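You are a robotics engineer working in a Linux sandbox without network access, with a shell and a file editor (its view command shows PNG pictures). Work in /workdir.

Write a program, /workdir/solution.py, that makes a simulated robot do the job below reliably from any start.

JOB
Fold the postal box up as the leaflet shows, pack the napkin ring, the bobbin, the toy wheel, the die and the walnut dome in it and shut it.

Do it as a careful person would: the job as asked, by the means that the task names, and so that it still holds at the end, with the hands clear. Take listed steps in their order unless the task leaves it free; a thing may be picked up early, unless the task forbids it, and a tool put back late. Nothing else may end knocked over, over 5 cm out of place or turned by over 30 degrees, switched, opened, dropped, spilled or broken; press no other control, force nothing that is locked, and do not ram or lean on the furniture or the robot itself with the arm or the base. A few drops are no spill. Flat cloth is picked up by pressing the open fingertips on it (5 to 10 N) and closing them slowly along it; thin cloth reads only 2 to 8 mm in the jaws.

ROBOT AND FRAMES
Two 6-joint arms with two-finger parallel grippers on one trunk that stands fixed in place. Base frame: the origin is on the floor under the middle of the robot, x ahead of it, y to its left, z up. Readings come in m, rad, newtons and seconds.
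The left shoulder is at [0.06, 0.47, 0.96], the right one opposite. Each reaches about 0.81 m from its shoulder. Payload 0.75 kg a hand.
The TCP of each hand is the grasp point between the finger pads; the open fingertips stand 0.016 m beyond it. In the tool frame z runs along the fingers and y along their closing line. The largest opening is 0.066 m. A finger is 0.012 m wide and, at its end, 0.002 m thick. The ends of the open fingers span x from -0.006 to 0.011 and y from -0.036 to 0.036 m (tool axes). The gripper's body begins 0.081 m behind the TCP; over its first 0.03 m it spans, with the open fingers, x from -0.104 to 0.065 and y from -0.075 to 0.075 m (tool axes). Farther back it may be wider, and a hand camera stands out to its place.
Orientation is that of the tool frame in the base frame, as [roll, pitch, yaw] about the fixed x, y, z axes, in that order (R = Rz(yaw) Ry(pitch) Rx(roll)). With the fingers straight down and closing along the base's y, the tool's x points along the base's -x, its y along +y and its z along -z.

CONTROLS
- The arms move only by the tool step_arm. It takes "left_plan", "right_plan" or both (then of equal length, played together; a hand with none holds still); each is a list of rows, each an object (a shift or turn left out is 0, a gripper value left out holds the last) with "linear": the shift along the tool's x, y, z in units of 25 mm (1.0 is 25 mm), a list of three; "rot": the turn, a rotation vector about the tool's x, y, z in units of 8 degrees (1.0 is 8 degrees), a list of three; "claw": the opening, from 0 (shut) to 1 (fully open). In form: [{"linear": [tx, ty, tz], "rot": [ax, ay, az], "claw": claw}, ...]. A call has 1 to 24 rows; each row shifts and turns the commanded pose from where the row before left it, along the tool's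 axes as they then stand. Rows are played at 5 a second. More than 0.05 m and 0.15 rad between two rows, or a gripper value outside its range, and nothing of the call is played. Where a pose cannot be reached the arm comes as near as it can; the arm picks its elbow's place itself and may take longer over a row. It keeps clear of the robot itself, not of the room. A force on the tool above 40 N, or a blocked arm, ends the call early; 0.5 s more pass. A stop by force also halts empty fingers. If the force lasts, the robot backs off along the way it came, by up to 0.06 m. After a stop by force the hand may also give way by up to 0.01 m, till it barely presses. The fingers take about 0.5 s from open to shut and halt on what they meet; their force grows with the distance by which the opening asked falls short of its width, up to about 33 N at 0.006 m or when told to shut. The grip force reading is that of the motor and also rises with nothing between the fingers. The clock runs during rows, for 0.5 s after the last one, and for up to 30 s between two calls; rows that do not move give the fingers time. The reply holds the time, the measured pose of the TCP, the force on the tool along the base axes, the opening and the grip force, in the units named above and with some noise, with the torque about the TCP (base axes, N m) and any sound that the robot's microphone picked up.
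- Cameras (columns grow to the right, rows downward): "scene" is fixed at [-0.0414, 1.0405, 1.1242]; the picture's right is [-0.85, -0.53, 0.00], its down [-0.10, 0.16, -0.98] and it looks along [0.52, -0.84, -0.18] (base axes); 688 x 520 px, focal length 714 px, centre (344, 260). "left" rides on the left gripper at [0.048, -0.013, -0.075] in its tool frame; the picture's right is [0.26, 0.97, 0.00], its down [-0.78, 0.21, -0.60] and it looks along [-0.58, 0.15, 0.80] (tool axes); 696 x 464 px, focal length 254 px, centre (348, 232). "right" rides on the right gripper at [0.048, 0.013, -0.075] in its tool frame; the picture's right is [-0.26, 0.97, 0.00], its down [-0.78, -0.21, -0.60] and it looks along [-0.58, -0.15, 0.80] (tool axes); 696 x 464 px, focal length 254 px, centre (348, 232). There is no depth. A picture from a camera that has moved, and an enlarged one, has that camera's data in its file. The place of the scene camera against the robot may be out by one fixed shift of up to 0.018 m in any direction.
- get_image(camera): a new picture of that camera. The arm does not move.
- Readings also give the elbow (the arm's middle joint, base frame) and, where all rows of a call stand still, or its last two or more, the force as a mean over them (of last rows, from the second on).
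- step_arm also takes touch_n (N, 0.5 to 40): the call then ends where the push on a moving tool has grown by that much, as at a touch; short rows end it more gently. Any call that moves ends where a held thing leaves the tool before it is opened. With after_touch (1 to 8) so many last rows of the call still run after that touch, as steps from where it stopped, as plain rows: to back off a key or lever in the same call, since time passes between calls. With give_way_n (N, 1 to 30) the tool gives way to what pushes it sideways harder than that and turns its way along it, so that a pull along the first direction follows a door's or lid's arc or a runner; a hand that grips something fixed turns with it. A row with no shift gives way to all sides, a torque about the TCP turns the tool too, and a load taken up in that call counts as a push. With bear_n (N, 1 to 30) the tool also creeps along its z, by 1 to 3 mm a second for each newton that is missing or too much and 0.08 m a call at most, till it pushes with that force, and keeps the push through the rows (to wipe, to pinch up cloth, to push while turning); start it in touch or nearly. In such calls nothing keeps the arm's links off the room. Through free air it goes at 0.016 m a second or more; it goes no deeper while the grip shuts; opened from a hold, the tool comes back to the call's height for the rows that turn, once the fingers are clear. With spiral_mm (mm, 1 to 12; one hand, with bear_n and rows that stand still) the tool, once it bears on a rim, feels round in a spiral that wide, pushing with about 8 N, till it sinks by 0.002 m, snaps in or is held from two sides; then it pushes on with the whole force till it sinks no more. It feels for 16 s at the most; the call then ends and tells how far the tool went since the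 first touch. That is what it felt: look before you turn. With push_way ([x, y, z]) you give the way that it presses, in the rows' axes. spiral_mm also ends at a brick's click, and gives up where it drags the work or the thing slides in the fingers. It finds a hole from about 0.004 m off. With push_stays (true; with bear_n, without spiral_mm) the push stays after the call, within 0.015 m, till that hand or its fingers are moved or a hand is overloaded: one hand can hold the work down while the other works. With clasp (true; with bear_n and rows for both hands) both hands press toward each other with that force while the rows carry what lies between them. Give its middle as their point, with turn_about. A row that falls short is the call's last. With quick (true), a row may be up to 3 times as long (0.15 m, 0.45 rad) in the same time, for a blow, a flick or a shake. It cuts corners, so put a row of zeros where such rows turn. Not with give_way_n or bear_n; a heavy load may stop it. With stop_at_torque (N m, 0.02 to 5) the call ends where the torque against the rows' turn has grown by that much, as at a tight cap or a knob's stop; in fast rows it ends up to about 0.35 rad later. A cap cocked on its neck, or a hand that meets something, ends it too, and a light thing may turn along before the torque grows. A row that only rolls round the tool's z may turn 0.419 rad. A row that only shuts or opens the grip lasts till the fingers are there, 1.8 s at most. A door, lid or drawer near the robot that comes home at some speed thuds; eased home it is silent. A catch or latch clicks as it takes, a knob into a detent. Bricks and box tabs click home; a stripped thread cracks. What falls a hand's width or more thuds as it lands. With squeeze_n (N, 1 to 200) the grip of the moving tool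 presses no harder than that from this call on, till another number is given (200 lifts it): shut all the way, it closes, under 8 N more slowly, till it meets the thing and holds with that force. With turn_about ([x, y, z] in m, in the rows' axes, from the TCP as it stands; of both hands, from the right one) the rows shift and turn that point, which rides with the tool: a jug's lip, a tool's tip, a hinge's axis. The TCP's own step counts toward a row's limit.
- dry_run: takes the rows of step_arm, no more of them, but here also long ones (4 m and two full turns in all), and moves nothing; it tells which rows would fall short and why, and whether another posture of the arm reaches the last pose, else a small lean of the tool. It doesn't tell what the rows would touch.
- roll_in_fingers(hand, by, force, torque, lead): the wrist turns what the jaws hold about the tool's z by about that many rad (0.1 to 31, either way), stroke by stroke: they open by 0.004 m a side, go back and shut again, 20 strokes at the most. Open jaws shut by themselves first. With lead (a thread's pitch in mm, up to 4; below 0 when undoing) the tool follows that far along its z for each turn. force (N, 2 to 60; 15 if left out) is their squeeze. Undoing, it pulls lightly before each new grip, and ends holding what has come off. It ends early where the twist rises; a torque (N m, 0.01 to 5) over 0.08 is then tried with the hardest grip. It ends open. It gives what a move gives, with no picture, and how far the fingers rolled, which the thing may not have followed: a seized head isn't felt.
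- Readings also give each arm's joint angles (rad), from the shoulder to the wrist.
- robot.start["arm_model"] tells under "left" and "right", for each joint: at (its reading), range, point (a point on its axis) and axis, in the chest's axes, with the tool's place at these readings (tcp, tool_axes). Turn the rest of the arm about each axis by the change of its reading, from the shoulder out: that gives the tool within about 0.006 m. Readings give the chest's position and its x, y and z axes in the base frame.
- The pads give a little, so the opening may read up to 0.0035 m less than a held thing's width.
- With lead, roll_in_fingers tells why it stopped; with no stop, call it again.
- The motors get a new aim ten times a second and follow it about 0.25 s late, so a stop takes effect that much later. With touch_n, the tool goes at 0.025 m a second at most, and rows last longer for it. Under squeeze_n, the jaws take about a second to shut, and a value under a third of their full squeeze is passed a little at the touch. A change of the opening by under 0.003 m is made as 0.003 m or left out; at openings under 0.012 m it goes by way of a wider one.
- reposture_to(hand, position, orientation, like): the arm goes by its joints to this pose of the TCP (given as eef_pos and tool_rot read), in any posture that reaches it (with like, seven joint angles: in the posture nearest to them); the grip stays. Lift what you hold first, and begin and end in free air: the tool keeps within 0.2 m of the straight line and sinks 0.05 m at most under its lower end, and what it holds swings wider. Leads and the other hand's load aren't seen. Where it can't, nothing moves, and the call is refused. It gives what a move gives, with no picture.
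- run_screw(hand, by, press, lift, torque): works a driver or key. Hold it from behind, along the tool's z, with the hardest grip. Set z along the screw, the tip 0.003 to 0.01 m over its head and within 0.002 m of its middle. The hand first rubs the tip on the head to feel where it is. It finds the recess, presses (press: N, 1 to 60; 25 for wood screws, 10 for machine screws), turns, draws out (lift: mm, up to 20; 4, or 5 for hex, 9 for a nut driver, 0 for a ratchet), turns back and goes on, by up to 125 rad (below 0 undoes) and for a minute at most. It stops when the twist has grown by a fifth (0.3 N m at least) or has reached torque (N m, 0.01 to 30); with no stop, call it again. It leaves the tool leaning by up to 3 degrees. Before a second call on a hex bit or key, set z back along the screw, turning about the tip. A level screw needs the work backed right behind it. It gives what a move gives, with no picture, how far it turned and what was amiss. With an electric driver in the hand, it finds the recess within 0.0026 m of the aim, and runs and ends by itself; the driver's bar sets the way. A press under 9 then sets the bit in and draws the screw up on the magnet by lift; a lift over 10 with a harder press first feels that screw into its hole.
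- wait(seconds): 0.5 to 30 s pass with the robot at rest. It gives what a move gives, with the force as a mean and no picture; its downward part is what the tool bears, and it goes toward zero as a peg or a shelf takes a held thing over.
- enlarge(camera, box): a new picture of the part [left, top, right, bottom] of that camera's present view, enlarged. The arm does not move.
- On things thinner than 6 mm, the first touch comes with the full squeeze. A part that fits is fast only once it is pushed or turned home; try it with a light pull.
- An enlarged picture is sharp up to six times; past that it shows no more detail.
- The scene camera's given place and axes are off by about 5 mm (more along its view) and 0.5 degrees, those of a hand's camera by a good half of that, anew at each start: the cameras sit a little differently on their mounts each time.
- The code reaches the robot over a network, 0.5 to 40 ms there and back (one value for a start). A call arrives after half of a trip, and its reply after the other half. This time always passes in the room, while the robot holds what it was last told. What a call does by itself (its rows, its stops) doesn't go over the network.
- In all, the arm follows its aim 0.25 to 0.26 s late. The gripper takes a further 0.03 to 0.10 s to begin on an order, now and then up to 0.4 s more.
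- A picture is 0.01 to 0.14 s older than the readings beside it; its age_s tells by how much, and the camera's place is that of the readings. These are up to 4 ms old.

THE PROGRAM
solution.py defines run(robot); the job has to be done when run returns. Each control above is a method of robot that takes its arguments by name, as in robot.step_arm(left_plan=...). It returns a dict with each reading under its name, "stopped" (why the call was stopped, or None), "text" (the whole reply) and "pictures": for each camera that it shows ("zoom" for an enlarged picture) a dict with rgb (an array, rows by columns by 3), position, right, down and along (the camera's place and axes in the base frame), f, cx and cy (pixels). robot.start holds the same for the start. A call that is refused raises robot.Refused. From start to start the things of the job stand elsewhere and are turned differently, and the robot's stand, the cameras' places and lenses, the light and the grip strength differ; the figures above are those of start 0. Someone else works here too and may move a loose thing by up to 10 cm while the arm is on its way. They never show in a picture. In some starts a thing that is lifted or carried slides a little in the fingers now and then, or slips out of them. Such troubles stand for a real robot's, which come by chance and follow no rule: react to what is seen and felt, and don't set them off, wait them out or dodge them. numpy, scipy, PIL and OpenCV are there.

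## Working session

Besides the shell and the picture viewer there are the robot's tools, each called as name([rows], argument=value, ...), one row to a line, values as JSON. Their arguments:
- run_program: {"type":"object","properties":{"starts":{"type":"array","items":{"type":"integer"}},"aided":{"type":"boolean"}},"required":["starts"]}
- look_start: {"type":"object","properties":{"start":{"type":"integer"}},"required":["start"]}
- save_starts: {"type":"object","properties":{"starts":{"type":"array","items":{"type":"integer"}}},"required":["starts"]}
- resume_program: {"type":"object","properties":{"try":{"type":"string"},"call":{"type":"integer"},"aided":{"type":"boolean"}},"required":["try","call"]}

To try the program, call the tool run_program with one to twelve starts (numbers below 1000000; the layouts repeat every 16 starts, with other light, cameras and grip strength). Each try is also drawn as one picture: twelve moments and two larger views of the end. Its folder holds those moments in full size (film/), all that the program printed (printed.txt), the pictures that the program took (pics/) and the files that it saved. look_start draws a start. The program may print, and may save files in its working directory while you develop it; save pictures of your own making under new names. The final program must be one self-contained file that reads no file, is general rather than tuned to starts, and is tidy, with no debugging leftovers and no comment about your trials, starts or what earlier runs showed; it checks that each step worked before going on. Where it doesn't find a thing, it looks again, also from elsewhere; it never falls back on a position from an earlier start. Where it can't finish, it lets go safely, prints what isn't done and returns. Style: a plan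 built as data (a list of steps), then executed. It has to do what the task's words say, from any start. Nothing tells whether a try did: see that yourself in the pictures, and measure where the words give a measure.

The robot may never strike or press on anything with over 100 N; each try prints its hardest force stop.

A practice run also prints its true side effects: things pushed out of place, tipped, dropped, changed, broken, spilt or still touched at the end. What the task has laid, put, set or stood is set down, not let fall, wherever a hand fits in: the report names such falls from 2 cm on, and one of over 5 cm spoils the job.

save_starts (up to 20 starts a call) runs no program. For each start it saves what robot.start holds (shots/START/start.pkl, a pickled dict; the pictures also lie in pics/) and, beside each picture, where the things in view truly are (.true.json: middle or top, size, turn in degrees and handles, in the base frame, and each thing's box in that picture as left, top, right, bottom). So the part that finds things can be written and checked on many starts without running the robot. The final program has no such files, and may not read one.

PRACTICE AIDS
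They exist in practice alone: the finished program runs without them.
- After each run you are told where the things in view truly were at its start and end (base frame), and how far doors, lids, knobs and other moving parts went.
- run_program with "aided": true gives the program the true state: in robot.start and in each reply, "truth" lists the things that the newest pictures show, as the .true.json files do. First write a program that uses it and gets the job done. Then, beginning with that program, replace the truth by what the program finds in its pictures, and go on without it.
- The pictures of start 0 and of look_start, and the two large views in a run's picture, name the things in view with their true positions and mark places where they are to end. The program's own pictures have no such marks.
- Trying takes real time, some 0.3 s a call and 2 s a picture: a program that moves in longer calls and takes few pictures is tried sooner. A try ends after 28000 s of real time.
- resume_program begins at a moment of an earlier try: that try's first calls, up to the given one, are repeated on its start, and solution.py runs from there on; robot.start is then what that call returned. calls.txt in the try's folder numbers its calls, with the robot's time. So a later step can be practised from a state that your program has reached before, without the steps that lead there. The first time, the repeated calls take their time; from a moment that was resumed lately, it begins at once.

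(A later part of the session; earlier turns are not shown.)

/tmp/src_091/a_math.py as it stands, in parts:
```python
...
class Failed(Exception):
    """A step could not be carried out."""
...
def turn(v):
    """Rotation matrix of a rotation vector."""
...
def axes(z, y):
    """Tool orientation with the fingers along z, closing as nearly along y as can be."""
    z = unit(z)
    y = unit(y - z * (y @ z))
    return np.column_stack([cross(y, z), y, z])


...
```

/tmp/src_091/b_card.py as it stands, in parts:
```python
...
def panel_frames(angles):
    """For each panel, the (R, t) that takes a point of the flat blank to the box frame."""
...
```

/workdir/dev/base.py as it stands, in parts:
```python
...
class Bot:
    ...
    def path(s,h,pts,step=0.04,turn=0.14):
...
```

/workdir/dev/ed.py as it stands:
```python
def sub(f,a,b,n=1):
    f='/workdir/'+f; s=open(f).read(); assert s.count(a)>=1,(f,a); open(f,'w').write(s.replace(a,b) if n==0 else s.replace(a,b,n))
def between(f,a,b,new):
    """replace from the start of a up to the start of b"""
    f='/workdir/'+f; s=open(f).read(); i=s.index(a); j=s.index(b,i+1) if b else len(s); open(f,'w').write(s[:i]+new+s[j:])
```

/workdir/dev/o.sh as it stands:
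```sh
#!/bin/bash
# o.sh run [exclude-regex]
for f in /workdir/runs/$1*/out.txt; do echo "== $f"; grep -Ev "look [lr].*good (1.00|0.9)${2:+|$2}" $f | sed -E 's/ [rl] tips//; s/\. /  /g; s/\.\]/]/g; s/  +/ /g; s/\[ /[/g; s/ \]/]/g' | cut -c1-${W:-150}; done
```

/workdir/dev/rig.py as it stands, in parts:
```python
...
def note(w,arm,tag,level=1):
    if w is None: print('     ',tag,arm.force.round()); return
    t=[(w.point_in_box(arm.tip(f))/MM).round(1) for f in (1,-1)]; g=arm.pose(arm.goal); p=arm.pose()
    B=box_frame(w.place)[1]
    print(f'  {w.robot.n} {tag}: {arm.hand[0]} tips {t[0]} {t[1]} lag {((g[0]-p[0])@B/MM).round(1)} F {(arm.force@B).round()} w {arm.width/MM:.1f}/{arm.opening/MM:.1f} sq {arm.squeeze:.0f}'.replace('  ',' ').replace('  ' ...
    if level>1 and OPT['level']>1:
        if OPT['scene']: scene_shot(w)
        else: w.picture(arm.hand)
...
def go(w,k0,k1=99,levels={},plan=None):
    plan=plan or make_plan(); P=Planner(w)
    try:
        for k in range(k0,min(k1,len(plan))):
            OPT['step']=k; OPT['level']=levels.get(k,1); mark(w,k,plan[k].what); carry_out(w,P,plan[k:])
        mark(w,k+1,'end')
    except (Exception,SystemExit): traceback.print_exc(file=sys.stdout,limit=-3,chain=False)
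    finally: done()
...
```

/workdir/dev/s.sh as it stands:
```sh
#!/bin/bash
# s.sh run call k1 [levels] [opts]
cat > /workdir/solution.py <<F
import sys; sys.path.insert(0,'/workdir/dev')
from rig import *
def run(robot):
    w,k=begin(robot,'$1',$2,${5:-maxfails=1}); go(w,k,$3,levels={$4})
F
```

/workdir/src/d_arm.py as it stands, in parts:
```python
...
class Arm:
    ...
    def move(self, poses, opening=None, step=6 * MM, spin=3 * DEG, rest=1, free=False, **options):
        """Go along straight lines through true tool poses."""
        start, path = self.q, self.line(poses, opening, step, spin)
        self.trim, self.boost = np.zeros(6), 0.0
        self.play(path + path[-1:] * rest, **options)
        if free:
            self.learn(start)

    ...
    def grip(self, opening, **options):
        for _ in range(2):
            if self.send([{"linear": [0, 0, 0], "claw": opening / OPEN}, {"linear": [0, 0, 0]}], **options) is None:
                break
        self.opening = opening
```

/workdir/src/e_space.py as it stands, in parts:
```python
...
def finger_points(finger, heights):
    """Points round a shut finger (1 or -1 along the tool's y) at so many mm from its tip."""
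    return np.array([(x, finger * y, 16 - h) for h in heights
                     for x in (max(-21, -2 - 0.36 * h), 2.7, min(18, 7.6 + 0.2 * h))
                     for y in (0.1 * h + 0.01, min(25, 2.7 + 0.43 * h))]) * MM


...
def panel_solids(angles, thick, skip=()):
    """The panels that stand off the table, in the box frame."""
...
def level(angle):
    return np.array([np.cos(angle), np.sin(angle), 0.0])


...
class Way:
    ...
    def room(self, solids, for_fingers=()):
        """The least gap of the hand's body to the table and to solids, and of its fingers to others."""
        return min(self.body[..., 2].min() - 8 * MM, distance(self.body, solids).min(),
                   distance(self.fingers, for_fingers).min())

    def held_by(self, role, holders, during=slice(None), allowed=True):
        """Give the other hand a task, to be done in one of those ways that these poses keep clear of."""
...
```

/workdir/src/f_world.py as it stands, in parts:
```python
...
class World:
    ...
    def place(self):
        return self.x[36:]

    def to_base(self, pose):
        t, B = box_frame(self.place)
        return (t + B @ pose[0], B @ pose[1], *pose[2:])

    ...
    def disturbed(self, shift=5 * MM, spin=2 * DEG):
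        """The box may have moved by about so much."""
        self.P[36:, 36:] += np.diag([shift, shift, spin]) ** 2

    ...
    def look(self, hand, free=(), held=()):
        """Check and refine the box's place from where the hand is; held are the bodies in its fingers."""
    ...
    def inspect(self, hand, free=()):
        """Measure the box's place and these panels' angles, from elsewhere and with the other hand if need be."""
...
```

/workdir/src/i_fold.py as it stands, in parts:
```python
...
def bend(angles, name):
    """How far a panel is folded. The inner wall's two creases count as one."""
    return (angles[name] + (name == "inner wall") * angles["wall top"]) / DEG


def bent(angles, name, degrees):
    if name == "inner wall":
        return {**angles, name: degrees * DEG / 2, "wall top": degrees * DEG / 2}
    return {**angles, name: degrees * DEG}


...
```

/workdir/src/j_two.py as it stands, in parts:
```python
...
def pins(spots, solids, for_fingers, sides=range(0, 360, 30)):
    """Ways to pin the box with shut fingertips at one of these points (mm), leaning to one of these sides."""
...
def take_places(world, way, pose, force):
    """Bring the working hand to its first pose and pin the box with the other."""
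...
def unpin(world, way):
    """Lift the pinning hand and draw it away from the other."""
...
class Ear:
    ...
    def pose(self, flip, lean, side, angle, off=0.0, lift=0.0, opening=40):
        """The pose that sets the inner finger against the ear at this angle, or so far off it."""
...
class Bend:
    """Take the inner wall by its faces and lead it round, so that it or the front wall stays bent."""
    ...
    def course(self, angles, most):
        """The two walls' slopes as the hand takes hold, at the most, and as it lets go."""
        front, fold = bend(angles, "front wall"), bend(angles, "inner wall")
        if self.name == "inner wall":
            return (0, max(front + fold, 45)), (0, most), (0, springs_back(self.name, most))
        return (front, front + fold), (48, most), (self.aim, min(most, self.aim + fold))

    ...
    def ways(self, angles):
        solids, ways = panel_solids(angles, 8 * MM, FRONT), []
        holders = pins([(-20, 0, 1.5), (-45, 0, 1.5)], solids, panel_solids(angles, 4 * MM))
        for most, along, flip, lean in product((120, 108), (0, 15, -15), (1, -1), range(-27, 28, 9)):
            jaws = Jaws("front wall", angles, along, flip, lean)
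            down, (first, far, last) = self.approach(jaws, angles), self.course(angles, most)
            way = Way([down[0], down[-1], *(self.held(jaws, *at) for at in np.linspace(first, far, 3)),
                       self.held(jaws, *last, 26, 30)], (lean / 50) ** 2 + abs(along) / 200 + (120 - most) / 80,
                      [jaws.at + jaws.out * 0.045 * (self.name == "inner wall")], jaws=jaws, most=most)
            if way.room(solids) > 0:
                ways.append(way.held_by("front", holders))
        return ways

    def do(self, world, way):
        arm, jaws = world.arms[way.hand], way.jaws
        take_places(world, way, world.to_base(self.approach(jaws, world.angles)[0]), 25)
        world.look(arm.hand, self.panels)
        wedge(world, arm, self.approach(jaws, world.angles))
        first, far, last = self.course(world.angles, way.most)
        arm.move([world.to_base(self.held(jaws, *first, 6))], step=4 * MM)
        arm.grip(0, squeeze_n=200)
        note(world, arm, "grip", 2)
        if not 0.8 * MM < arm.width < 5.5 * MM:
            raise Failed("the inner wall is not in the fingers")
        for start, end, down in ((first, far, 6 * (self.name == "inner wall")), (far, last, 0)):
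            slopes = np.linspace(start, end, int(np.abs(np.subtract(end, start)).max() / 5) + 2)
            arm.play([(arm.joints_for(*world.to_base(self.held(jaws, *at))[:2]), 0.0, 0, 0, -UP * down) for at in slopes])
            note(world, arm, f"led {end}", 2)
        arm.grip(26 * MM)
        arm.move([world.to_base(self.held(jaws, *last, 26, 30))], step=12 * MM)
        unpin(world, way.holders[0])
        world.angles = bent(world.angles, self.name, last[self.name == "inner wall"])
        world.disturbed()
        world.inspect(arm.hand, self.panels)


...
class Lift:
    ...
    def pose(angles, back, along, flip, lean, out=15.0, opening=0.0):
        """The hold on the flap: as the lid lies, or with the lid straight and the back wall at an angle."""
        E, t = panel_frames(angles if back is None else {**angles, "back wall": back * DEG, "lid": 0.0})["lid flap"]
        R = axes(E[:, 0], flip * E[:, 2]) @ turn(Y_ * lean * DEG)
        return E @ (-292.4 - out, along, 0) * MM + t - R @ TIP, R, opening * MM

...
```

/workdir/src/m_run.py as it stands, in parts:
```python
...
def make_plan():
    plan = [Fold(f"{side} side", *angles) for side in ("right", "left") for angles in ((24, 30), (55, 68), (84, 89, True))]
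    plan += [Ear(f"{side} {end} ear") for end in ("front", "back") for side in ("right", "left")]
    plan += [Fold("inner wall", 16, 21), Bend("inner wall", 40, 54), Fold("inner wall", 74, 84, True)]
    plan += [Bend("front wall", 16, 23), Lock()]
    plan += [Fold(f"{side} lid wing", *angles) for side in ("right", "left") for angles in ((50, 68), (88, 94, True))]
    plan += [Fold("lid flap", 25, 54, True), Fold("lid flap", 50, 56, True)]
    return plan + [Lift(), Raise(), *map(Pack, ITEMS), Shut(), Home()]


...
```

View /tmp/m.png

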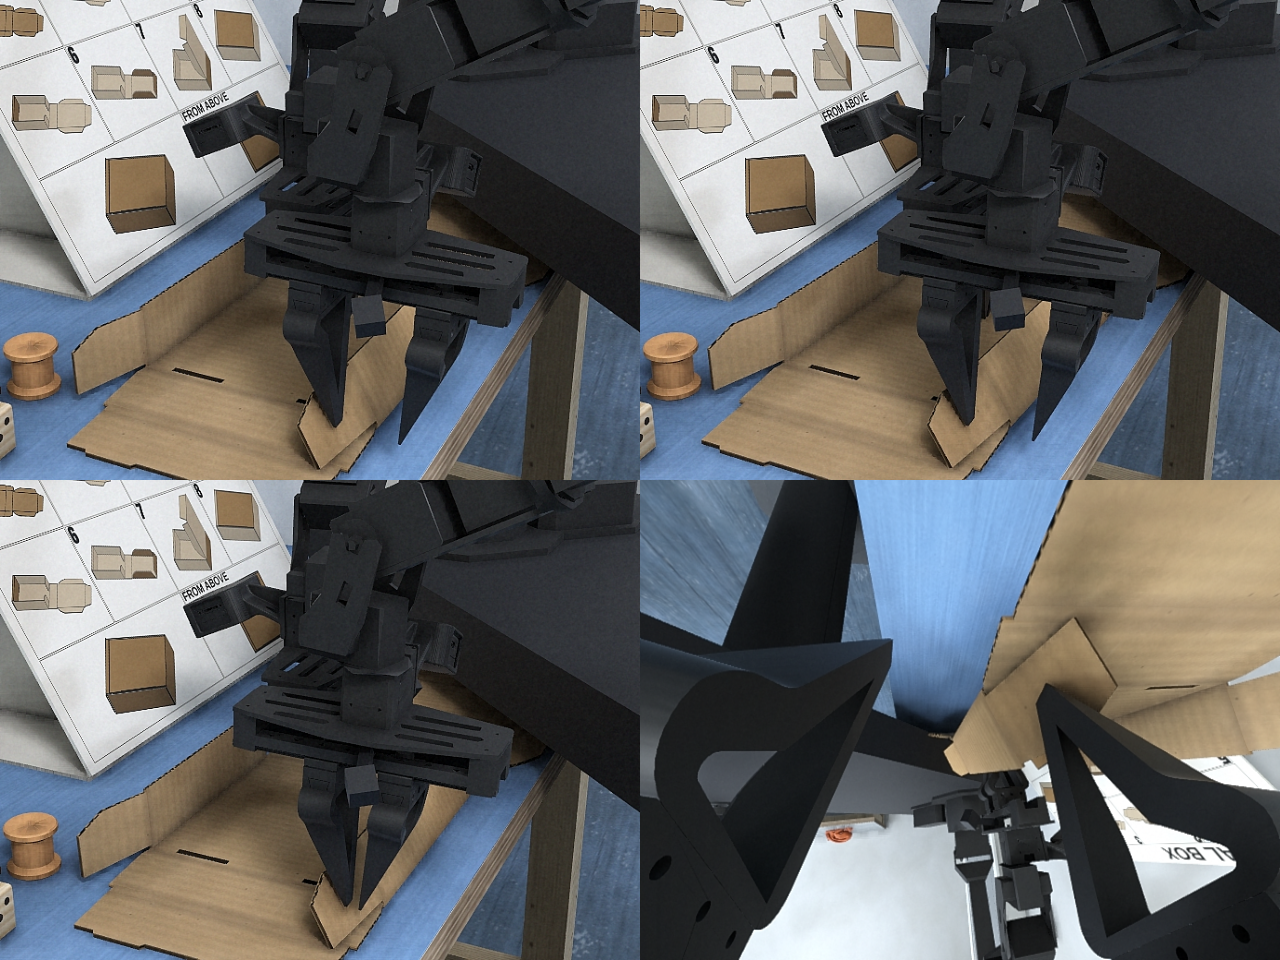

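```bash
cd /workdir; python - <<'E'
import sys; sys.path.insert(0,'/workdir/dev')
from ed import *
between('src/j_two.py','class Ear:','FRONT = [','''class Ear:
    """Take an ear by its faces and swing it in about its upright crease, then pinch it against the side wall."""

    tries = 3
    PEAK = 171

    def __init__(self, name):
        self.name, self.side = name, name.split()[0] + " side"
        self.what, self.panels = f"turn the {name} in", [self.side, name]
        self.u, self.v = 1 if "front" in name else -1, 1 if "right" in name else -1

    def done(self, world):
        return bend(world.angles, self.name) > 80

    def result(self, angles):
        return bent(angles, self.name, 88)

    def gripping(self, flip, lean, side, angle, lift=0.0, opening=0.0):
        E, t = panel_frames({self.side: side * DEG, self.name: angle * DEG})[self.name]
        R = axes(E @ (0, -self.v, 0), flip * E[:, 2]) @ turn(Y_ * lean * DEG)
        return E @ (self.u * 117, self.v * 105.5, 0) * MM + t - R @ TIP + UP * lift * MM, R, opening * MM

    def pinching(self, flip, lean, angle, lift=0.0):
        """One finger behind the ear, which is at this angle, and the other outside the side wall."""
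        frames = panel_frames({self.side: 89 * DEG, self.name: angle * DEG})
        (E, t), (wall, origin) = frames[self.name], frames[self.side]
        R = axes(wall @ (0, -self.v, 0), flip * wall[:, 2]) @ turn(Y_ * lean * DEG)
        finger = (finger_points(flip, (0, 20 / cos(lean))) - TIP) @ R.T @ E
        at = E @ (np.array([self.u * 111, self.v * 102.5, -1.5]) * MM - (finger[:, 0].mean(), 0, finger[:, 2].max())) + t
        opening = (at - origin) @ wall[:, 2] + np.interp(angle, (40, 80, 110), (30, 10, 1.5)) * MM
        return at - R @ (TIP + Y_ * flip * opening / 2) + UP * lift * MM, R, opening

    def ways(self, angles):
        spots = [(-40 * self.u, 0, 1.5), (165 * self.u, -50 * self.v, 1.5), (-170 if self.u > 0 else -250, 0, 1.5)]
        solids, ways = panel_solids(angles, 8 * MM), []
        holders = pins(spots, solids, panel_solids(angles, 4 * MM))
        before = np.array([holder.support[0, 0] > 0.083 * self.u for holder in holders])
        for *grip, role in product((1, -1), (0, 11, -11, 22, -22), ("front", "back")):
            way = Way([self.gripping(*grip, 87, -13, 45, 38), *(self.gripping(*grip, 87, a) for a in (-13, 20, 55, 90, 122)),
                       *(self.pinching(*grip, *at) for at in ((40, 30), (90,), (self.PEAK,), (80, 50)))],
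                      (grip[1] / 45) ** 2, [(0.066 * self.u, 0.053 * self.v, 0)], grip=grip)
            if way.room(solids) > 0:
                ways.append(way.held_by(role, holders, allowed=before == (role == "back")))
        return ways

    def do(self, world, way):
        arm = world.arms[way.hand]
        take_places(world, way, world.to_base(self.gripping(*way.grip, 87, -13, 45, 38)), 22)
        world.look(arm.hand, self.panels)
        if bend(world.angles, self.name) < 50:
            self.swing(world, arm, way.grip)
        self.pinch(world, arm, way.grip)
        unpin(world, way.holders[0])
        world.angles = self.result(world.angles)
        world.disturbed()
        world.inspect(arm.hand, self.panels)

    def swing(self, world, arm, grip):
        def at(*figures):
            return world.to_base(self.gripping(*grip, *figures))

        rest, start = bend(world.angles, self.side), bend(world.angles, self.name)
        side = np.clip(rest, 84, 87)
        arm.move([at(rest, start, 23, 38)], free=True)
        arm.move([at(rest, start, 0, 38)], free=True)
        arm.grip(0, squeeze_n=200)
        note(world, arm, "grip")
        if not 0.8 * MM < arm.width < 4.5 * MM:
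            raise Failed("the ear is not in the fingers")
        arc = np.r_[np.linspace(start, 122, 18)[1:], np.linspace(122, 66, 8)[1:]]
        arm.move([at(side, a, 1) for a in arc], spin=8.3 * DEG, step=12 * MM, rest=0)
        arm.grip(24 * MM)
        arm.move([at(side, 66, 30, 24)], step=12 * MM, rest=0)
        world.angles = bent(world.angles, self.name, 60)

    def pinch(self, world, arm, grip):
        def at(*figures):
            return world.to_base(self.pinching(*grip, *figures))

        arm.move([at(38, 27)], spin=8 * DEG, step=10 * MM, free=True, squeeze_n=200)
        arm.move([at(38)], free=True)
        for arc in ((50, 65, 80, 95), (110, 125, 140), (152, 162, self.PEAK)):
            arm.move([at(a) for a in arc], step=8 * MM)
            note(world, arm, f"ear {arc[-1]}", 2)
            if np.linalg.norm(arm.pose(arm.goal)[0] - arm.pose()[0]) > 16 * MM:
                raise Failed("the ear does not go round")
        arm.move([at(a) for a in (160, 145, 130, 115, 100, 80)] + [at(80, 50)], step=10 * MM)


''')
E
dev/s.sh 091_start2 220 15 '6:2,8:2,11:2,13:2,14:2' 'maxfails=0,scene=True'
```

```text
(no output)
```

resume_program(try="091_start2", call=220, aided=true)

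```text
start 2: the program ran to its end; ended at 508 s after 23 calls; force stops 0; side effects: post box is still touched; post box right side is still touched; post box right front ear is still touched; picture: runs/095_start2/film.png
truly, at the start (base frame, m): postal box middle [0.293, -0.206, 0.741], turned 138.0 degrees; napkin ring middle [0.449, 0.036, 0.754], turned -128.0 degrees; postal box inside top [0.292, -0.207, 0.743], turned 138.0 degrees; bobbin middle [0.49, 0.09, 0.756], turned -117.0 degrees; toy wheel middle [0.46, -0.045, 0.75], turned -143.0 degrees; die middle [0.545, -0.037, 0.755], turned -132.0 degrees; walnut dome middle [0.59, -0.097, 0.754], turned -157.0 degrees; leaflet middle [0.411, -0.426, 0.873], turned -135.0 degrees; postal box left side middle [0.369, -0.275, 0.741], turned to 0.0 degrees (shut 90.0, open 0.0); postal box left front ear middle [0.444, -0.194, 0.741], turned to -0.0 degrees (shut 90.0, open 0.0); postal box right front ear middle [0.292, -0.055, 0.741], turned to -0.0 degrees (shut 90.0, open 0.0); postal box left back ear middle [0.296, -0.355, 0.741], turned to 0.0 degrees (shut 90.0, open 0.0); postal box inner wall middle [0.4, -0.089, 0.741], turned to 0.0 degrees (shut 90.0, open 0.0); postal box wall top middle [0.383, -0.107, 0.741], turned to 0.0 degrees (shut 90.0, open 0.0); postal box front wall middle [0.366, -0.126, 0.741], turned to -0.0 degrees (shut 90.0, open 0.0); postal box back wall middle [0.22, -0.286, 0.741], turned to -0.0 degrees (shut 90.0, open 0.0)
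truly, at the end (base frame, m): postal box middle [0.36, -0.086, 0.741], turned 135.0 degrees; napkin ring middle [0.617, 0.091, 0.754], turned -128.0 degrees; postal box inside top [0.358, -0.087, 0.743], turned 135.0 degrees; bobbin middle [0.549, -0.096, 0.756], turned 173.0 degrees; toy wheel middle [0.622, -0.166, 0.75], turned -159.0 degrees; die middle [0.588, -0.028, 0.755], turned -133.0 degrees; walnut dome middle [0.59, -0.097, 0.754], turned -157.0 degrees; postal box right front ear middle [0.376, 0.008, 0.762], turned to 100.7 degrees (shut 90.0, open 0.0); postal box back wall middle [0.283, -0.162, 0.741], turned to 0.2 degrees (shut 90.0, open 0.0); postal box front wall middle [0.436, -0.009, 0.742], turned to 0.3 degrees (shut 90.0, open 0.0); postal box wall top middle [0.453, 0.009, 0.742], turned to -0.0 degrees (shut 90.0, open 0.0); postal box right side middle [0.302, -0.029, 0.763], turned to 92.1 degrees (shut 90.0, open 0.0); postal box left side middle [0.418, -0.144, 0.763], turned to 86.4 degrees (shut 90.0, open 0.0); postal box inner wall middle [0.471, 0.026, 0.742], turned to -0.0 degrees (shut 90.0, open 0.0); postal box right back ear middle [0.223, -0.101, 0.763], turned to -12.5 degrees (shut 90.0, open 0.0); postal box left back ear middle [0.348, -0.225, 0.762], turned to -16.7 degrees (shut 90.0, open 0.0)
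truly, parts that move: postal box left side turns from 90 (shut) to 0 (open) degrees: 0 at the start, 0 to 86.5 on the way, 86.4 at the end; postal box left front ear turns from 90 (shut) to 0 (open) degrees: -0 at the start, -16.5 to -0 on the way, -16.5 at the end; postal box right front ear turns from 90 (shut) to 0 (open) degrees: -0 at the start, -12.2 to 115.1 on the way, 100.7 at the end; postal box left back ear turns from 90 (shut) to 0 (open) degrees: 0 at the start, -16.8 to 0 on the way, -16.7 at the end; postal box inner wall turns from 90 (shut) to 0 (open) degrees: 0 at the start, 0 to 0 on the way, -0 at the end; postal box wall top turns from 90 (shut) to 0 (open) degrees: 0 at the start, 0 to 0 on the way, -0 at the end; postal box front wall turns from 90 (shut) to 0 (open) degrees: -0 at the start, -0 to 0.3 on the way, 0.3 at the end; postal box back wall turns from 90 (shut) to 0 (open) degrees: -0 at the start, -0 to 0.2 on the way, 0.2 at the end
```

```bash
cd /workdir; W=170 dev/o.sh 095 'look . n .* good 0.[89]. dx[^{]*$|route|drag'
```

```text
== /workdir/runs/095_start2/out.txt
MARK 220 0s 0s [6] turn the right front ear in
 224 look r n 79 good 0.76 UNSOUND dx [0.1 0.4 0.3] err [5.2 -3.6] -0.1 
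 229 pin: [-39.6 -1.3 1.6] [-43.6 1 0.7] lag [1.5 0.2 1.3] F [-6 -1 21] w 4.7/4.0 sq 1
 233 grip: [117.4 91 23.1] [117.9 89.1 23.2] lag [-1.5 0.4 0.4] F [-0 -0 8] w 2.0/0.0 sq 32
 240 ear 95: [91.8 88.9 20.3] [91.8 58.1 20.7] lag [-0.6 -1 0.6] F [1 5 1] w 30.8/30.4 sq 0
 T 241 {right front ear: 95, box: (0.359, -0.086, 45.0, 0)}
 242 ear 140: [89.3 83 20.7] [89.7 58.7 21] lag [-22 1.4 0.3] F [10 -2 6] w 24.3/22.3 sq 5
 T 243 {right front ear: 101, right side: 92}
Trying to turn the right front ear in: the ear does not go round.
Traceback (most recent call last):
 File "/workdir/dev/rig.py", line 104, in go
 OPT['step']=k; OPT['level']=levels.get(k,1); mark(w,k,plan[k].what); carry_out(w,P,plan[k:])
 ~~~~~~~~~^^^^^^^^^^^^^^
 File "/workdir/src/m_run.py", line 53, in carry_out
 take_stock(world, step)
 ~~~~~~~~~~^^^^^^^^^^^^^
 File "/workdir/dev/rig.py", line 75, in counted_stock
 if OPT['fails']>OPT.get('maxfails',2): raise SystemExit
 ^^^^^^^^^^^^^^^^
SystemExit
```

```bash
cd /workdir; python - <<'E'
import sys; sys.path.insert(0,'/workdir/dev')
from ed import *
sub('src/j_two.py','self.side: 89 * DEG','self.side: 85 * DEG',1)
sub('src/j_two.py','np.interp(angle, (40, 80, 110), (30, 10, 1.5))','np.interp(angle, (40, 80, 110, 150, 165), (30, 14, 7, 5, 1.5))',1)
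E
dev/s.sh 091_start2 220 15 '6:2,8:2,11:2,13:2,14:2' 'maxfails=0,scene=True'
```

```text
(no output)
```

resume_program(try="091_start2", call=220, aided=true)

```text
start 2: the program ran to its end; ended at 1105 s after 351 calls; force stops 0; side effects: none; picture: runs/096_start2/film.png
truly, at the start (base frame, m): postal box middle [0.293, -0.206, 0.741], turned 138.0 degrees; napkin ring middle [0.449, 0.036, 0.754], turned -128.0 degrees; postal box inside top [0.292, -0.207, 0.743], turned 138.0 degrees; bobbin middle [0.49, 0.09, 0.756], turned -117.0 degrees; toy wheel middle [0.46, -0.045, 0.75], turned -143.0 degrees; die middle [0.545, -0.037, 0.755], turned -132.0 degrees; walnut dome middle [0.59, -0.097, 0.754], turned -157.0 degrees; leaflet middle [0.411, -0.426, 0.873], turned -135.0 degrees; postal box left side middle [0.369, -0.275, 0.741], turned to 0.0 degrees (shut 90.0, open 0.0); postal box left front ear middle [0.444, -0.194, 0.741], turned to -0.0 degrees (shut 90.0, open 0.0); postal box right front ear middle [0.292, -0.055, 0.741], turned to -0.0 degrees (shut 90.0, open 0.0); postal box left back ear middle [0.296, -0.355, 0.741], turned to 0.0 degrees (shut 90.0, open 0.0); postal box inner wall middle [0.4, -0.089, 0.741], turned to 0.0 degrees (shut 90.0, open 0.0); postal box wall top middle [0.383, -0.107, 0.741], turned to 0.0 degrees (shut 90.0, open 0.0); postal box front wall middle [0.366, -0.126, 0.741], turned to -0.0 degrees (shut 90.0, open 0.0); postal box back wall middle [0.22, -0.286, 0.741], turned to -0.0 degrees (shut 90.0, open 0.0)
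truly, at the end (base frame, m): postal box middle [0.349, -0.069, 0.741], turned 138.0 degrees; napkin ring middle [0.617, 0.091, 0.754], turned -128.0 degrees; postal box inside top [0.348, -0.07, 0.743], turned 138.0 degrees; bobbin middle [0.549, -0.096, 0.756], turned 173.0 degrees; toy wheel middle [0.622, -0.166, 0.75], turned -159.0 degrees; die middle [0.588, -0.028, 0.755], turned -133.0 degrees; walnut dome middle [0.59, -0.097, 0.754], turned -157.0 degrees; postal box wall top middle [0.405, -0.007, 0.785], turned to 80.9 degrees (shut 90.0, open 0.0); postal box right front ear middle [0.364, 0.029, 0.764], turned to 89.5 degrees (shut 90.0, open 0.0); postal box inner wall middle [0.402, -0.01, 0.764], turned to 98.1 degrees (shut 90.0, open 0.0); postal box right side middle [0.288, -0.014, 0.763], turned to 88.8 degrees (shut 90.0, open 0.0); postal box front wall middle [0.407, -0.005, 0.763], turned to 89.4 degrees (shut 90.0, open 0.0); postal box right back ear middle [0.25, -0.092, 0.763], turned to 88.7 degrees (shut 90.0, open 0.0); postal box left side middle [0.409, -0.124, 0.763], turned to 88.8 degrees (shut 90.0, open 0.0); postal box left back ear middle [0.335, -0.17, 0.763], turned to 87.7 degrees (shut 90.0, open 0.0); postal box back wall middle [0.276, -0.149, 0.741], turned to 0.0 degrees (shut 90.0, open 0.0)
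truly, parts that move: postal box left side turns from 90 (shut) to 0 (open) degrees: 0 at the start, 0 to 88.8 on the way, 88.8 at the end; postal box left front ear turns from 90 (shut) to 0 (open) degrees: -0 at the start, -16.5 to 172 on the way, 89.5 at the end; postal box right front ear turns from 90 (shut) to 0 (open) degrees: -0 at the start, -12.8 to 171 on the way, 89.5 at the end; postal box left back ear turns from 90 (shut) to 0 (open) degrees: 0 at the start, -16.8 to 170.9 on the way, 87.7 at the end; postal box inner wall turns from 90 (shut) to 0 (open) degrees: 0 at the start, 0 to 138.1 on the way, 98.1 at the end; postal box wall top turns from 90 (shut) to 0 (open) degrees: 0 at the start, -0.3 to 81.4 on the way, 80.9 at the end; postal box front wall turns from 90 (shut) to 0 (open) degrees: -0 at the start, -0.8 to 94.1 on the way, 89.4 at the end; postal box back wall turns from 90 (shut) to 0 (open) degrees: -0 at the start, -3.1 to 0.3 on the way, 0 at the end
```

```bash
cd /workdir; W=170 dev/o.sh 096 'look . n .* good 0.[89]. dx[^{]*$|route|drag'
```

```text
== /workdir/runs/096_start2/out.txt
MARK 220 0s 0s [6] turn the right front ear in
 224 look r n 80 good 0.76 UNSOUND dx [-0 0.4 0.4] err [5.1 -3.5] -0.1 
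 230 pin: [-38.9 -1 1.2] [-42.4 1 0.4] lag [0.7 -0 1.7] F [-4 -1 30] w 4.1/4.0 sq 0
 234 grip: [117.2 91.7 22.1] [117.7 89.8 22.2] lag [-1.3 -0.3 1.4] F [-0 1 5] w 2.0/0.0 sq 32
 241 ear 95: [92.5 95.2 19.9] [92.5 58.6 22.9] lag [-1.3 -0.6 0.2] F [2 7 1] w 36.7/35.1 sq 0
 T 242 {right front ear: 91, box: (0.358, -0.087, 45.0, 0)}
 243 ear 140: [69.3 88 19.7] [69.3 62.5 21.8] lag [-2 0.5 0.8] F [1 -1 0] w 25.6/26.3 sq 0
 T 244 {right front ear: 134, right side: 83}
 245 ear 171: [60.2 84.7 17.5] [60.2 76.2 18.2] lag [-3.9 0.4 3.3] F [0 -3 0] w 8.5/8.1 sq 1
 T 246 {right front ear: 171, right side: 89}
 T 250 {right front ear: 90, right side: 80}
MARK 250 519s 80s [7] turn the left front ear in
 261 pin: [165.1 50.9 1.9] [166.7 48.2 1.9] lag [-0.9 0.4 0.6] F [1 -4 26] w 3.1/4.0 sq 0
 262 look r n 47 good 0.85 dx [-0.5 -1 0.6] err [6.9 -3.1] -0.8 {'left side': (88, 86), 'left front ear': (12, -16)}
 265 grip: [116.5 -74.3 24.9] [116.8 -76 24.8] lag [-0.3 -0.5 -0.6] F [2 -1 2] w 1.8/0.0 sq 32
 272 ear 95: [95.5 -60.9 21.9] [95.4 -94.6 18.9] lag [-0.4 1.5 1.2] F [8 -1 -2] w 33.8/35.3 sq 0
 273 ear 140: [71.1 -61.4 23.1] [71 -88.1 20.7] lag [-1 -0.5 -0.3] F [7 -0 -1] w 26.8/27.2 sq 0
 274 ear 171: [59.6 -76.8 23.1] [59.6 -84.2 22.4] lag [-1.4 -0.4 -1.6] F [8 0 -2] w 7.4/7.7 sq 1
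 T 279 {left front ear: 90, left side: 80, box: (0.355, -0.087, 45.0, 0)}
MARK 279 572s 119s [8] turn the right back ear in
 T 292 {right front ear: 89, left front ear: 89, box: (0.397, -0.008, 45.0, 0)}
 297 look r n 50 good 0.60 UNSOUND dx [0.2 0.8 -0.1] err [7.3 -5.1] -0.3 
 303 pin: [-161.6 -52 2.3] [-165.9 -49.6 2.3] lag [-1.2 0.8 1] F [4 -2 23] w 4.9/4.0 sq 0
 307 grip: [-116.2 90.8 23.2] [-115.8 92.7 22.9] lag [-0.1 0.7 -0.3] F [1 2 3] w 2.0/0.0 sq 32
 314 ear 95: [-92.8 59.5 22.8] [-92.6 95.1 19.8] lag [1.4 -1 0.2] F [1 5 1] w 35.8/35.1 sq 0
 T 315 {right back ear: 90, lid: 1, back wall: -1, right side: 84}
 316 ear 140: [-70 64.3 21.1] [-69.9 90.1 18.9] lag [2.6 -1.5 1.6] F [-3 -7 -2] w 25.9/26.3 sq 0
 T 317 {right back ear: 136, lid: 0, right side: 82, back wall: 0}
 318 ear 171: [-58.5 77.8 20.4] [-58.5 86.1 19.7] lag [2.1 -1 1.1] F [-2 -6 0] w 8.3/8.1 sq 0
 T 319 {right back ear: 171}
 T 323 {right side: 79, right back ear: 90}
MARK 323 651s 176s [9] turn the left back ear in
 337 pin: [40.5 0.8 3.1] [43.2 -0.7 3.1] lag [-1.7 -0.1 0.2] F [0 -1 20] w 3.1/4.0 sq 0
 341 grip: [-116.3 -80 24.9] [-116.6 -81.8 24.6] lag [-0.3 -0.2 -0.3] F [1 -0 4] w 1.8/0.0 sq 32
 348 ear 95: [-98 -59 23.7] [-98.3 -94.7 20.6] lag [0 0.7 -0.6] F [-6 -0 2] w 35.8/35.4 sq 0
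 349 ear 140: [-71.9 -60.9 23.4] [-72 -88.5 21] lag [0.1 -0.1 -0.5] F [-7 0 2] w 27.7/28.2 sq 0
 350 ear 171: [-60.3 -77.4 21] [-60.2 -85.1 20.3] lag [1.1 0.2 0.5] F [-8 1 1] w 7.7/7.6 sq 0
 T 355 {left back ear: 88, box: (0.394, -0.008, 45.0, 0)}
MARK 355 717s 217s [10] fold the inner wall to 16 degrees
 T 361 {left side: 79}
 365 touch: [180.7 1.3 0.1] [114.7 1.2 2.3] lag [-0.2 -1.2 0.4] F [-1 10 13] w 66.1/66.0 sq 0
 367 down: [178.8 1.4 0.3] [115.7 1.4 2.5] lag [-1.3 -0.1 0.2] F [1 -1 25] w 63.2/62.5 sq 0
 369 pry 3 60.7: [177 1.7 6.4] [116.5 1.5 2.4] lag [-0.4 -0.3 0.4] F [8 -1 31] w 60.7/50.5 sq 14
 370 pry 15 59.3: [173.9 1.7 18.6] [116.8 1.3 3.3] lag [-0.7 -0.3 0.1] F [8 -3 24] w 59.2/50.5 sq 13
 371 pry 24 57.5: [169.8 1.2 27] [116.7 0.8 3.6] lag [-1 0.4 -0] F [7 6 25] w 58.0/50.5 sq 8
 372 pry 33 55.8: [163.7 1.3 35] [116.5 0.8 4.3] lag [-0.7 0.2 -0.6] F [8 3 30] w 56.3/47.4 sq 7
 373 pry 39 54.5: [158.8 1.3 39.5] [116.4 0.9 4.8] lag [-0.6 0.2 -0.9] F [8 2 28] w 54.9/47.4 sq 2
 T 378 {wall top: 15}
MARK 378 766s 244s [11] bend the inner wall to 40 degrees
 T 392 {right back ear: 89, box: (0.359, -0.066, 45.0, 0)}
 T 398 {inner wall: 1}
 404 pin: [-44.3 0.6 1.8] [-42.5 -0.4 2.7] lag [-1.6 -0.1 1] F [6 2 26] w 2.2/4.0 sq 0
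 408 wedged: [162.9 1.1 0.9] [138.1 1.1 25.4] lag [-0.7 -1.1 2] F [3 -9 -4] w 34.9/36.0 sq 0
 411 grip: [148.1 2.7 16.6] [146.7 2.7 18] lag [2.8 -2.6 1.1] F [0 -3 -1] w 2.0/0.0 sq 32
 T 412 {inner wall: 12, wall top: 29, front wall: 3}
 413 led (0, 120): [126.1 3.1 21.5] [124.4 3.1 20.6] lag [-2.2 -2.9 3.7] F [2 -1 3] w 2.0/0.0 sq 32
 T 414 {inner wall: 75, wall top: 43, front wall: 0}
 415 led (0, 56.81999999999999): [144.9 2.6 21.4] [143.2 2.6 22.5] lag [2.8 -2.5 -0.4] F [-3 8 0] w 2.0/0.0 sq 32
 T 416 {inner wall: 32, wall top: 20, front wall: 5}
 T 422 {box: (0.355, -0.07, 45.0, 0)}
MARK 422 850s 295s [12] fold the inner wall to 74 degrees
 T 427 {front wall: 0}
 431 touch: [169 0.1 2] [103.1 -0.1 3.1] lag [-1 -0 0.7] F [0 -0 8] w 65.9/66.0 sq 0
 432 down: [169.3 0.1 2] [103.4 -0.1 3] lag [-0.4 -0 0.8] F [1 1 21] w 65.9/65.9 sq 1
 433 roll 15 74 47.5: [148.3 -0.2 17.2] [103.4 -0.8 4.1] lag [0.6 0.5 0.5] F [0 1 18] w 46.8/47.5 sq 0
 434 roll 28 94 40.3: [139.1 -0.2 25.1] [102.8 -0.5 4.8] lag [0.1 0.3 -0.2] F [1 0 23] w 41.6/40.3 sq 0
 435 roll 34 115 28.2: [126.8 -0.1 22.2] [102.8 0 5] lag [0.2 -0 -0.3] F [1 -1 21] w 29.5/28.2 sq 0
 436 roll 34 135 20.1: [119.8 0.3 16.6] [104 0.4 5] lag [-0 -0.3 0.1] F [1 -3 18] w 19.6/20.1 sq 2
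 T 442 {inner wall: 51, wall top: 23}
 445 look l n 56 good 0.88 dx [0.9 -0.6 0.2] err [6 -4.9] -0.4 {'wall top': (31, 23), 'inner wall': (41, 51)}
 449 touch: [152.6 1 2.2] [89.1 1.1 3.1] lag [-0.8 -0.9 -0.1] F [1 6 12] w 63.5/65.1 sq 0
 451 down: [153.2 0.6 1.6] [89.5 -0.3 3.1] lag [-0.6 0.9 0.4] F [0 -3 19] w 63.7/63.5 sq 0
 452 roll 27 98 50.2: [134.6 0.5 27.9] [90.1 0.2 4.5] lag [-0.8 0.7 0.1] F [1 -3 22] w 50.2/50.2 sq 0
 453 roll 35 124 35.0: [117.5 1.7 25] [90.1 1.5 4.8] lag [-0 -0.4 0.1] F [2 -1 21] w 34.0/35.0 sq 0
 454 roll 32 151 22.9: [110.2 1.4 17.5] [90.5 1.7 4.2] lag [-0.9 -0.5 0] F [-1 -4 25] w 23.8/22.9 sq 0
 455 roll 14 170 16.6: [105.8 1.6 7.7] [91.2 1.7 3.5] lag [-0.5 -0.6 0.4] F [-0 -0 25] w 15.1/16.6 sq 0
 T 461 {inner wall: 72, wall top: 24}
MARK 461 926s 339s [13] bend the front wall to 16 degrees
 472 pin: [-47.3 -1.1 2] [-43.5 -1.1 2] lag [0.4 1.1 0.5] F [-5 -2 26] w 3.8/4.0 sq 0
 473 look l n 39 good 0.77 UNSOUND dx [-0.7 -0.1 -0] err [7.5 -4.5] -0.5 {'front wall': (1, None), 'wall top': (41, 24), 'inner wall': (54, 72)}
 476 wedged: [135.2 0 29.6] [99.6 -0.2 25.4] lag [-1.3 0.1 -2.1] F [2 7 2] w 35.8/36.0 sq 0
 479 grip: [134.6 0.4 24.9] [132.9 0.4 24.7] lag [-1.8 -0.3 2.2] F [0 -4 -0] w 1.8/0.0 sq 32
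 481 led (48, 108): [117.5 0.4 55.3] [115.8 0.4 54.8] lag [-5.8 -0.1 3.6] F [4 10 -2] w 1.8/0.0 sq 32
 T 482 {inner wall: 46, wall top: 22, front wall: 40}
 483 led (23, 108): [119 -1.4 53] [117.1 -1.4 52.4] lag [4.9 1.3 -9.7] F [-3 3 19] w 2.0/0.0 sq 32
 T 484 {inner wall: 50, wall top: 23, front wall: 36}
 T 490 {inner wall: 58}
 T 497 {front wall: 17}
 503 pin: [-19 -1.5 1.3] [-21.7 0.1 0.7] lag [0.4 0.8 1.5] F [-1 -1 20] w 3.2/4.0 sq 0
 504 look l n 34 good 0.85 dx [-0.4 0.2 -0.1] err [7.6 -4.7] -0.8 {'front wall': (16, 17), 'wall top': (32, 23), 'inner wall': (50, 58)}
 507 wedged: [133.1 -0.1 38.5] [97.6 0 33.8] lag [-1.5 0.1 0] F [1 8 1] w 35.8/36.0 sq 0
 510 grip: [131.9 -0.2 35.8] [130.1 -0.2 35.5] lag [-1.5 0.2 2.4] F [-0 -5 -0] w 1.8/0.0 sq 31
 T 511 {inner wall: 60, wall top: 21, front wall: 16}
 512 led (48, 108): [120.4 0.8 53.6] [118.3 0.8 52.9] lag [-8.8 -0.5 5.3] F [8 11 -3] w 2.2/0.0 sq 32
 T 513 {inner wall: 47, wall top: 18, front wall: 40}
 514 led (23, np.float64(104.73859482713664)): [128.3 1.1 38.7] [126.5 1.1 38.3] lag [-3 -1 4.7] F [-1 -9 -2] w 1.8/0.0 sq 32
 T 515 {inner wall: 64, wall top: 21, front wall: 20}
 T 521 {box: (0.352, -0.07, 45.0, 0)}
MARK 521 1034s 410s [14] lock the front wall
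 T 524 {front wall: 18}
 530 pin: [-19.9 -2.2 1.7] [-23.3 -0.1 0.9] lag [1.5 1.1 1.1] F [-9 -2 24] w 4.1/4.0 sq 2
 534 wedged: [120.9 21.2 3.8] [74.1 21.5 50.3] lag [-1.5 0.7 -0.6] F [2 -5 -3] w 65.9/66.0 sq 0
 536 sweep 40: [105.7 20.9 17.7] [59.2 21.1 64.7] lag [3.3 1 2.4] F [5 -9 -8] w 66.1/66.0 sq 1
 537 sweep 68: [94.7 23.5 24.6] [47.8 23.6 71.1] lag [4 -1.4 3.6] F [6 -7 -8] w 66.1/66.0 sq 1
 538 sweep 83: [90.4 23.8 25.8] [43.5 23.9 72.4] lag [1.3 -1.7 4.2] F [5 -6 -6] w 66.1/66.0 sq 0
 539 sweep 87: [89.6 24.2 25.9] [42.8 23.8 72.6] lag [0.1 -1.9 4.2] F [7 -5 -5] w 66.1/66.0 sq 0
 539 upright: [89.6 24.2 25.9] [42.8 23.8 72.6] lag [0.1 -1.9 4.2] F [7 -5 -5] w 66.1/66.0 sq 0
 T 540 {front wall: 91, right front ear: 94, left front ear: 94, box: (0.352, -0.067, 46.0, 0)}
 541 roll 72: [87.8 22.7 31.4] [54.3 23.1 63.1] lag [1.3 -0.9 -1.1] F [5 4 4] w 46.1/46.4 sq 1
 542 roll 78: [88.4 22.8 27.9] [52.6 22.8 57.7] lag [1.2 -0.7 1.8] F [5 -5 -4] w 46.6/45.3 sq 2
 543 roll 91: [91.2 22.9 29] [53.7 22.6 51.4] lag [-1.4 -0.7 0.8] F [2 -4 -3] w 43.7/42.4 sq 0
 544 roll 104: [93 22 32.5] [55 21.8 47.8] lag [-2.9 0 -2.6] F [-0 -3 1] w 40.9/39.2 sq 0
 546 roll 116: [90.9 21.5 34] [56 21.5 42.2] lag [-1.7 0.4 -3.8] F [0 1 2] w 35.8/35.9 sq 0
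 547 roll 128: [89.8 20.4 35.9] [57 20.2 38.7] lag [-0.4 1.7 -5.9] F [2 8 12] w 32.9/32.3 sq 4
 548 roll 140: [89.6 19.8 36.1] [58.2 19.6 33.4] lag [1 2.1 -6] F [2 7 14] w 31.5/28.6 sq 8
 549 roll 152: [89.8 17.8 33.5] [63.6 17.7 31.4] lag [0.3 4 -8.8] F [1 3 17] w 26.3/24.3 sq 13
 550 roll 168: [89.4 16.8 32.2] [67.7 16.7 30.5] lag [2 4.8 -13] F [0 5 24] w 21.8/17.1 sq 26
 STOP 551 stopped in row 11 (left hand): the held thing left the tool; the commanded pose is now the measured one
 T 555 {inner wall: 122, front wall: 90, right front ear: 90, wall top: 47, left front ear: 90, right side: 87, left side: 87}
 561 pin: [82.7 -61.7 47.9] [82.4 -62.3 47.3] lag [0.7 -0.1 3] F [11 -1 24] w 0.9/4.0 sq 0
 561 pressed: [89.2 20.2 6.2] [73.1 20.6 4.8] lag [-1.2 -6.2 12.6] F [1 -2 1] w 16.2/17.1 sq 1
 T 562 {inner wall: 102, front wall: 91, wall top: 70, left side: 88, right side: 88}
 SOUND 563 heard: click, click
 563 pressed: [86 20.6 5.5] [76.6 20.8 4.7] lag [-1.5 -6.4 12.9] F [1 -2 2] w 9.4/9.5 sq 32
 T 564 {inner wall: 101, wall top: 80, left side: 89, right side: 89, box: (0.349, -0.068, 47.0, 0)}
 T 571 {wall top: 81, inner wall: 98, front wall: 89}
MARK 571 1105s 466s [15] end
```

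```bash
cd /workdir; python - <<'E'
import sys; sys.path.insert(0,'/workdir/dev')
from ed import *
sub('src/j_two.py','''    def ways(self, angles):
        spots = [(-40 * self.u''','''    def leaving(self, flip, lean, opening, lift=0.0):
        """The outer finger keeps the side wall upright while the inner lets the ear go."""
        p, R, gap = self.pinching(flip, lean, self.PEAK, lift)
        return p + R[:, 1] * flip * (opening * MM - gap + 3 * MM) / 2, R, opening * MM

    def ways(self, angles):
        spots = [(-40 * self.u''',1)
sub('src/j_two.py','''((40, 30), (90,), (self.PEAK,), (80, 50)))],''','''((40, 30), (90,), (self.PEAK,))), self.leaving(*grip, 62, 45)],''',1)
sub('src/j_two.py','''        arm.move([at(a) for a in (160, 145, 130, 115, 100, 80)] + [at(80, 50)], step=10 * MM)
''','''        arm.move([world.to_base(self.leaving(*grip, 62))], step=4 * MM)
        arm.move([world.to_base(self.leaving(*grip, 62, 45))], step=10 * MM)
''',1)
sub('src/j_two.py','''(front, front + fold), (48, most),''','''(front, front + fold), (50, most),''',1)
sub('src/j_two.py','''        for start, end, down in ((first, far, 6 * (self.name == "inner wall")), (far, last, 0)):
''','''        shove = -UP * 6 if self.name == "inner wall" else (UP - level(world.place[2])) * 2
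        for start, end, force in ((first, far, shove), (far, last, 0 * shove)):
''',1)
sub('src/j_two.py','0.0, 0, 0, -UP * down) for at in slopes])','0.0, 0, 0, force) for at in slopes])',1)
sub('src/j_two.py','pins([(-20, 0, 1.5), (-45, 0, 1.5)], solids','pins([(-25, 0, 1.5), (-60, 0, 1.5)], solids',1)
sub('src/m_run.py','Bend("front wall", 16, 23)','Bend("front wall", 13, 21)',1)
E
dev/s.sh 096_start2 571 30 '28:2,29:2' 'maxfails=2,scene=True'
```

```text
(no output)
```

resume_program(try="096_start2", call=571, aided=true)

```text
start 2: the program ran to its end; ended at 1678 s after 284 calls; force stops 0; side effects: none; picture: runs/097_start2/film.png
truly, at the start (base frame, m): postal box middle [0.293, -0.206, 0.741], turned 138.0 degrees; napkin ring middle [0.449, 0.036, 0.754], turned -128.0 degrees; postal box inside top [0.292, -0.207, 0.743], turned 138.0 degrees; bobbin middle [0.49, 0.09, 0.756], turned -117.0 degrees; toy wheel middle [0.46, -0.045, 0.75], turned -143.0 degrees; die middle [0.545, -0.037, 0.755], turned -132.0 degrees; walnut dome middle [0.59, -0.097, 0.754], turned -157.0 degrees; leaflet middle [0.411, -0.426, 0.873], turned -135.0 degrees; postal box left side middle [0.369, -0.275, 0.741], turned to 0.0 degrees (shut 90.0, open 0.0); postal box left front ear middle [0.444, -0.194, 0.741], turned to -0.0 degrees (shut 90.0, open 0.0); postal box right front ear middle [0.292, -0.055, 0.741], turned to -0.0 degrees (shut 90.0, open 0.0); postal box left back ear middle [0.296, -0.355, 0.741], turned to 0.0 degrees (shut 90.0, open 0.0); postal box inner wall middle [0.4, -0.089, 0.741], turned to 0.0 degrees (shut 90.0, open 0.0); postal box wall top middle [0.383, -0.107, 0.741], turned to 0.0 degrees (shut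 90.0, open 0.0); postal box front wall middle [0.366, -0.126, 0.741], turned to -0.0 degrees (shut 90.0, open 0.0); postal box back wall middle [0.22, -0.286, 0.741], turned to -0.0 degrees (shut 90.0, open 0.0)
truly, at the end (base frame, m): postal box middle [0.41, -0.069, 0.741], turned 145.0 degrees; napkin ring middle [0.418, -0.118, 0.757], turned 173.0 degrees; postal box inside top [0.409, -0.071, 0.743], turned 145.0 degrees; bobbin middle [0.409, -0.074, 0.759], turned 146.0 degrees; toy wheel middle [0.622, -0.166, 0.75], turned -159.0 degrees; die middle [0.588, -0.028, 0.755], turned -133.0 degrees; walnut dome middle [0.59, -0.097, 0.754], turned -157.0 degrees; postal box lid flap middle [0.253, -0.296, 0.844], turned to 58.2 degrees (shut 90.0, open 0.0); leaflet middle [0.411, -0.426, 0.873], turned -135.0 degrees
truly, parts that move: postal box left side turns from 90 (shut) to 0 (open) degrees: 0 at the start, 0 to 88.8 on the way, 88.6 at the end; postal box left front ear turns from 90 (shut) to 0 (open) degrees: -0 at the start, -16.5 to 172 on the way, 89.5 at the end; postal box right front ear turns from 90 (shut) to 0 (open) degrees: -0 at the start, -12.8 to 171 on the way, 89.5 at the end; postal box left back ear turns from 90 (shut) to 0 (open) degrees: 0 at the start, -16.8 to 170.9 on the way, 88 at the end; postal box inner wall turns from 90 (shut) to 0 (open) degrees: 0 at the start, 0 to 138.1 on the way, 98.5 at the end; postal box wall top turns from 90 (shut) to 0 (open) degrees: 0 at the start, -0.3 to 81.4 on the way, 80.4 at the end; postal box front wall turns from 90 (shut) to 0 (open) degrees: -0 at the start, -0.8 to 94.1 on the way, 89.4 at the end; postal box back wall turns from 90 (shut) to 0 (open) degrees: -0 at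 the start, -3.1 to 87.7 on the way, 25.9 at the end
```

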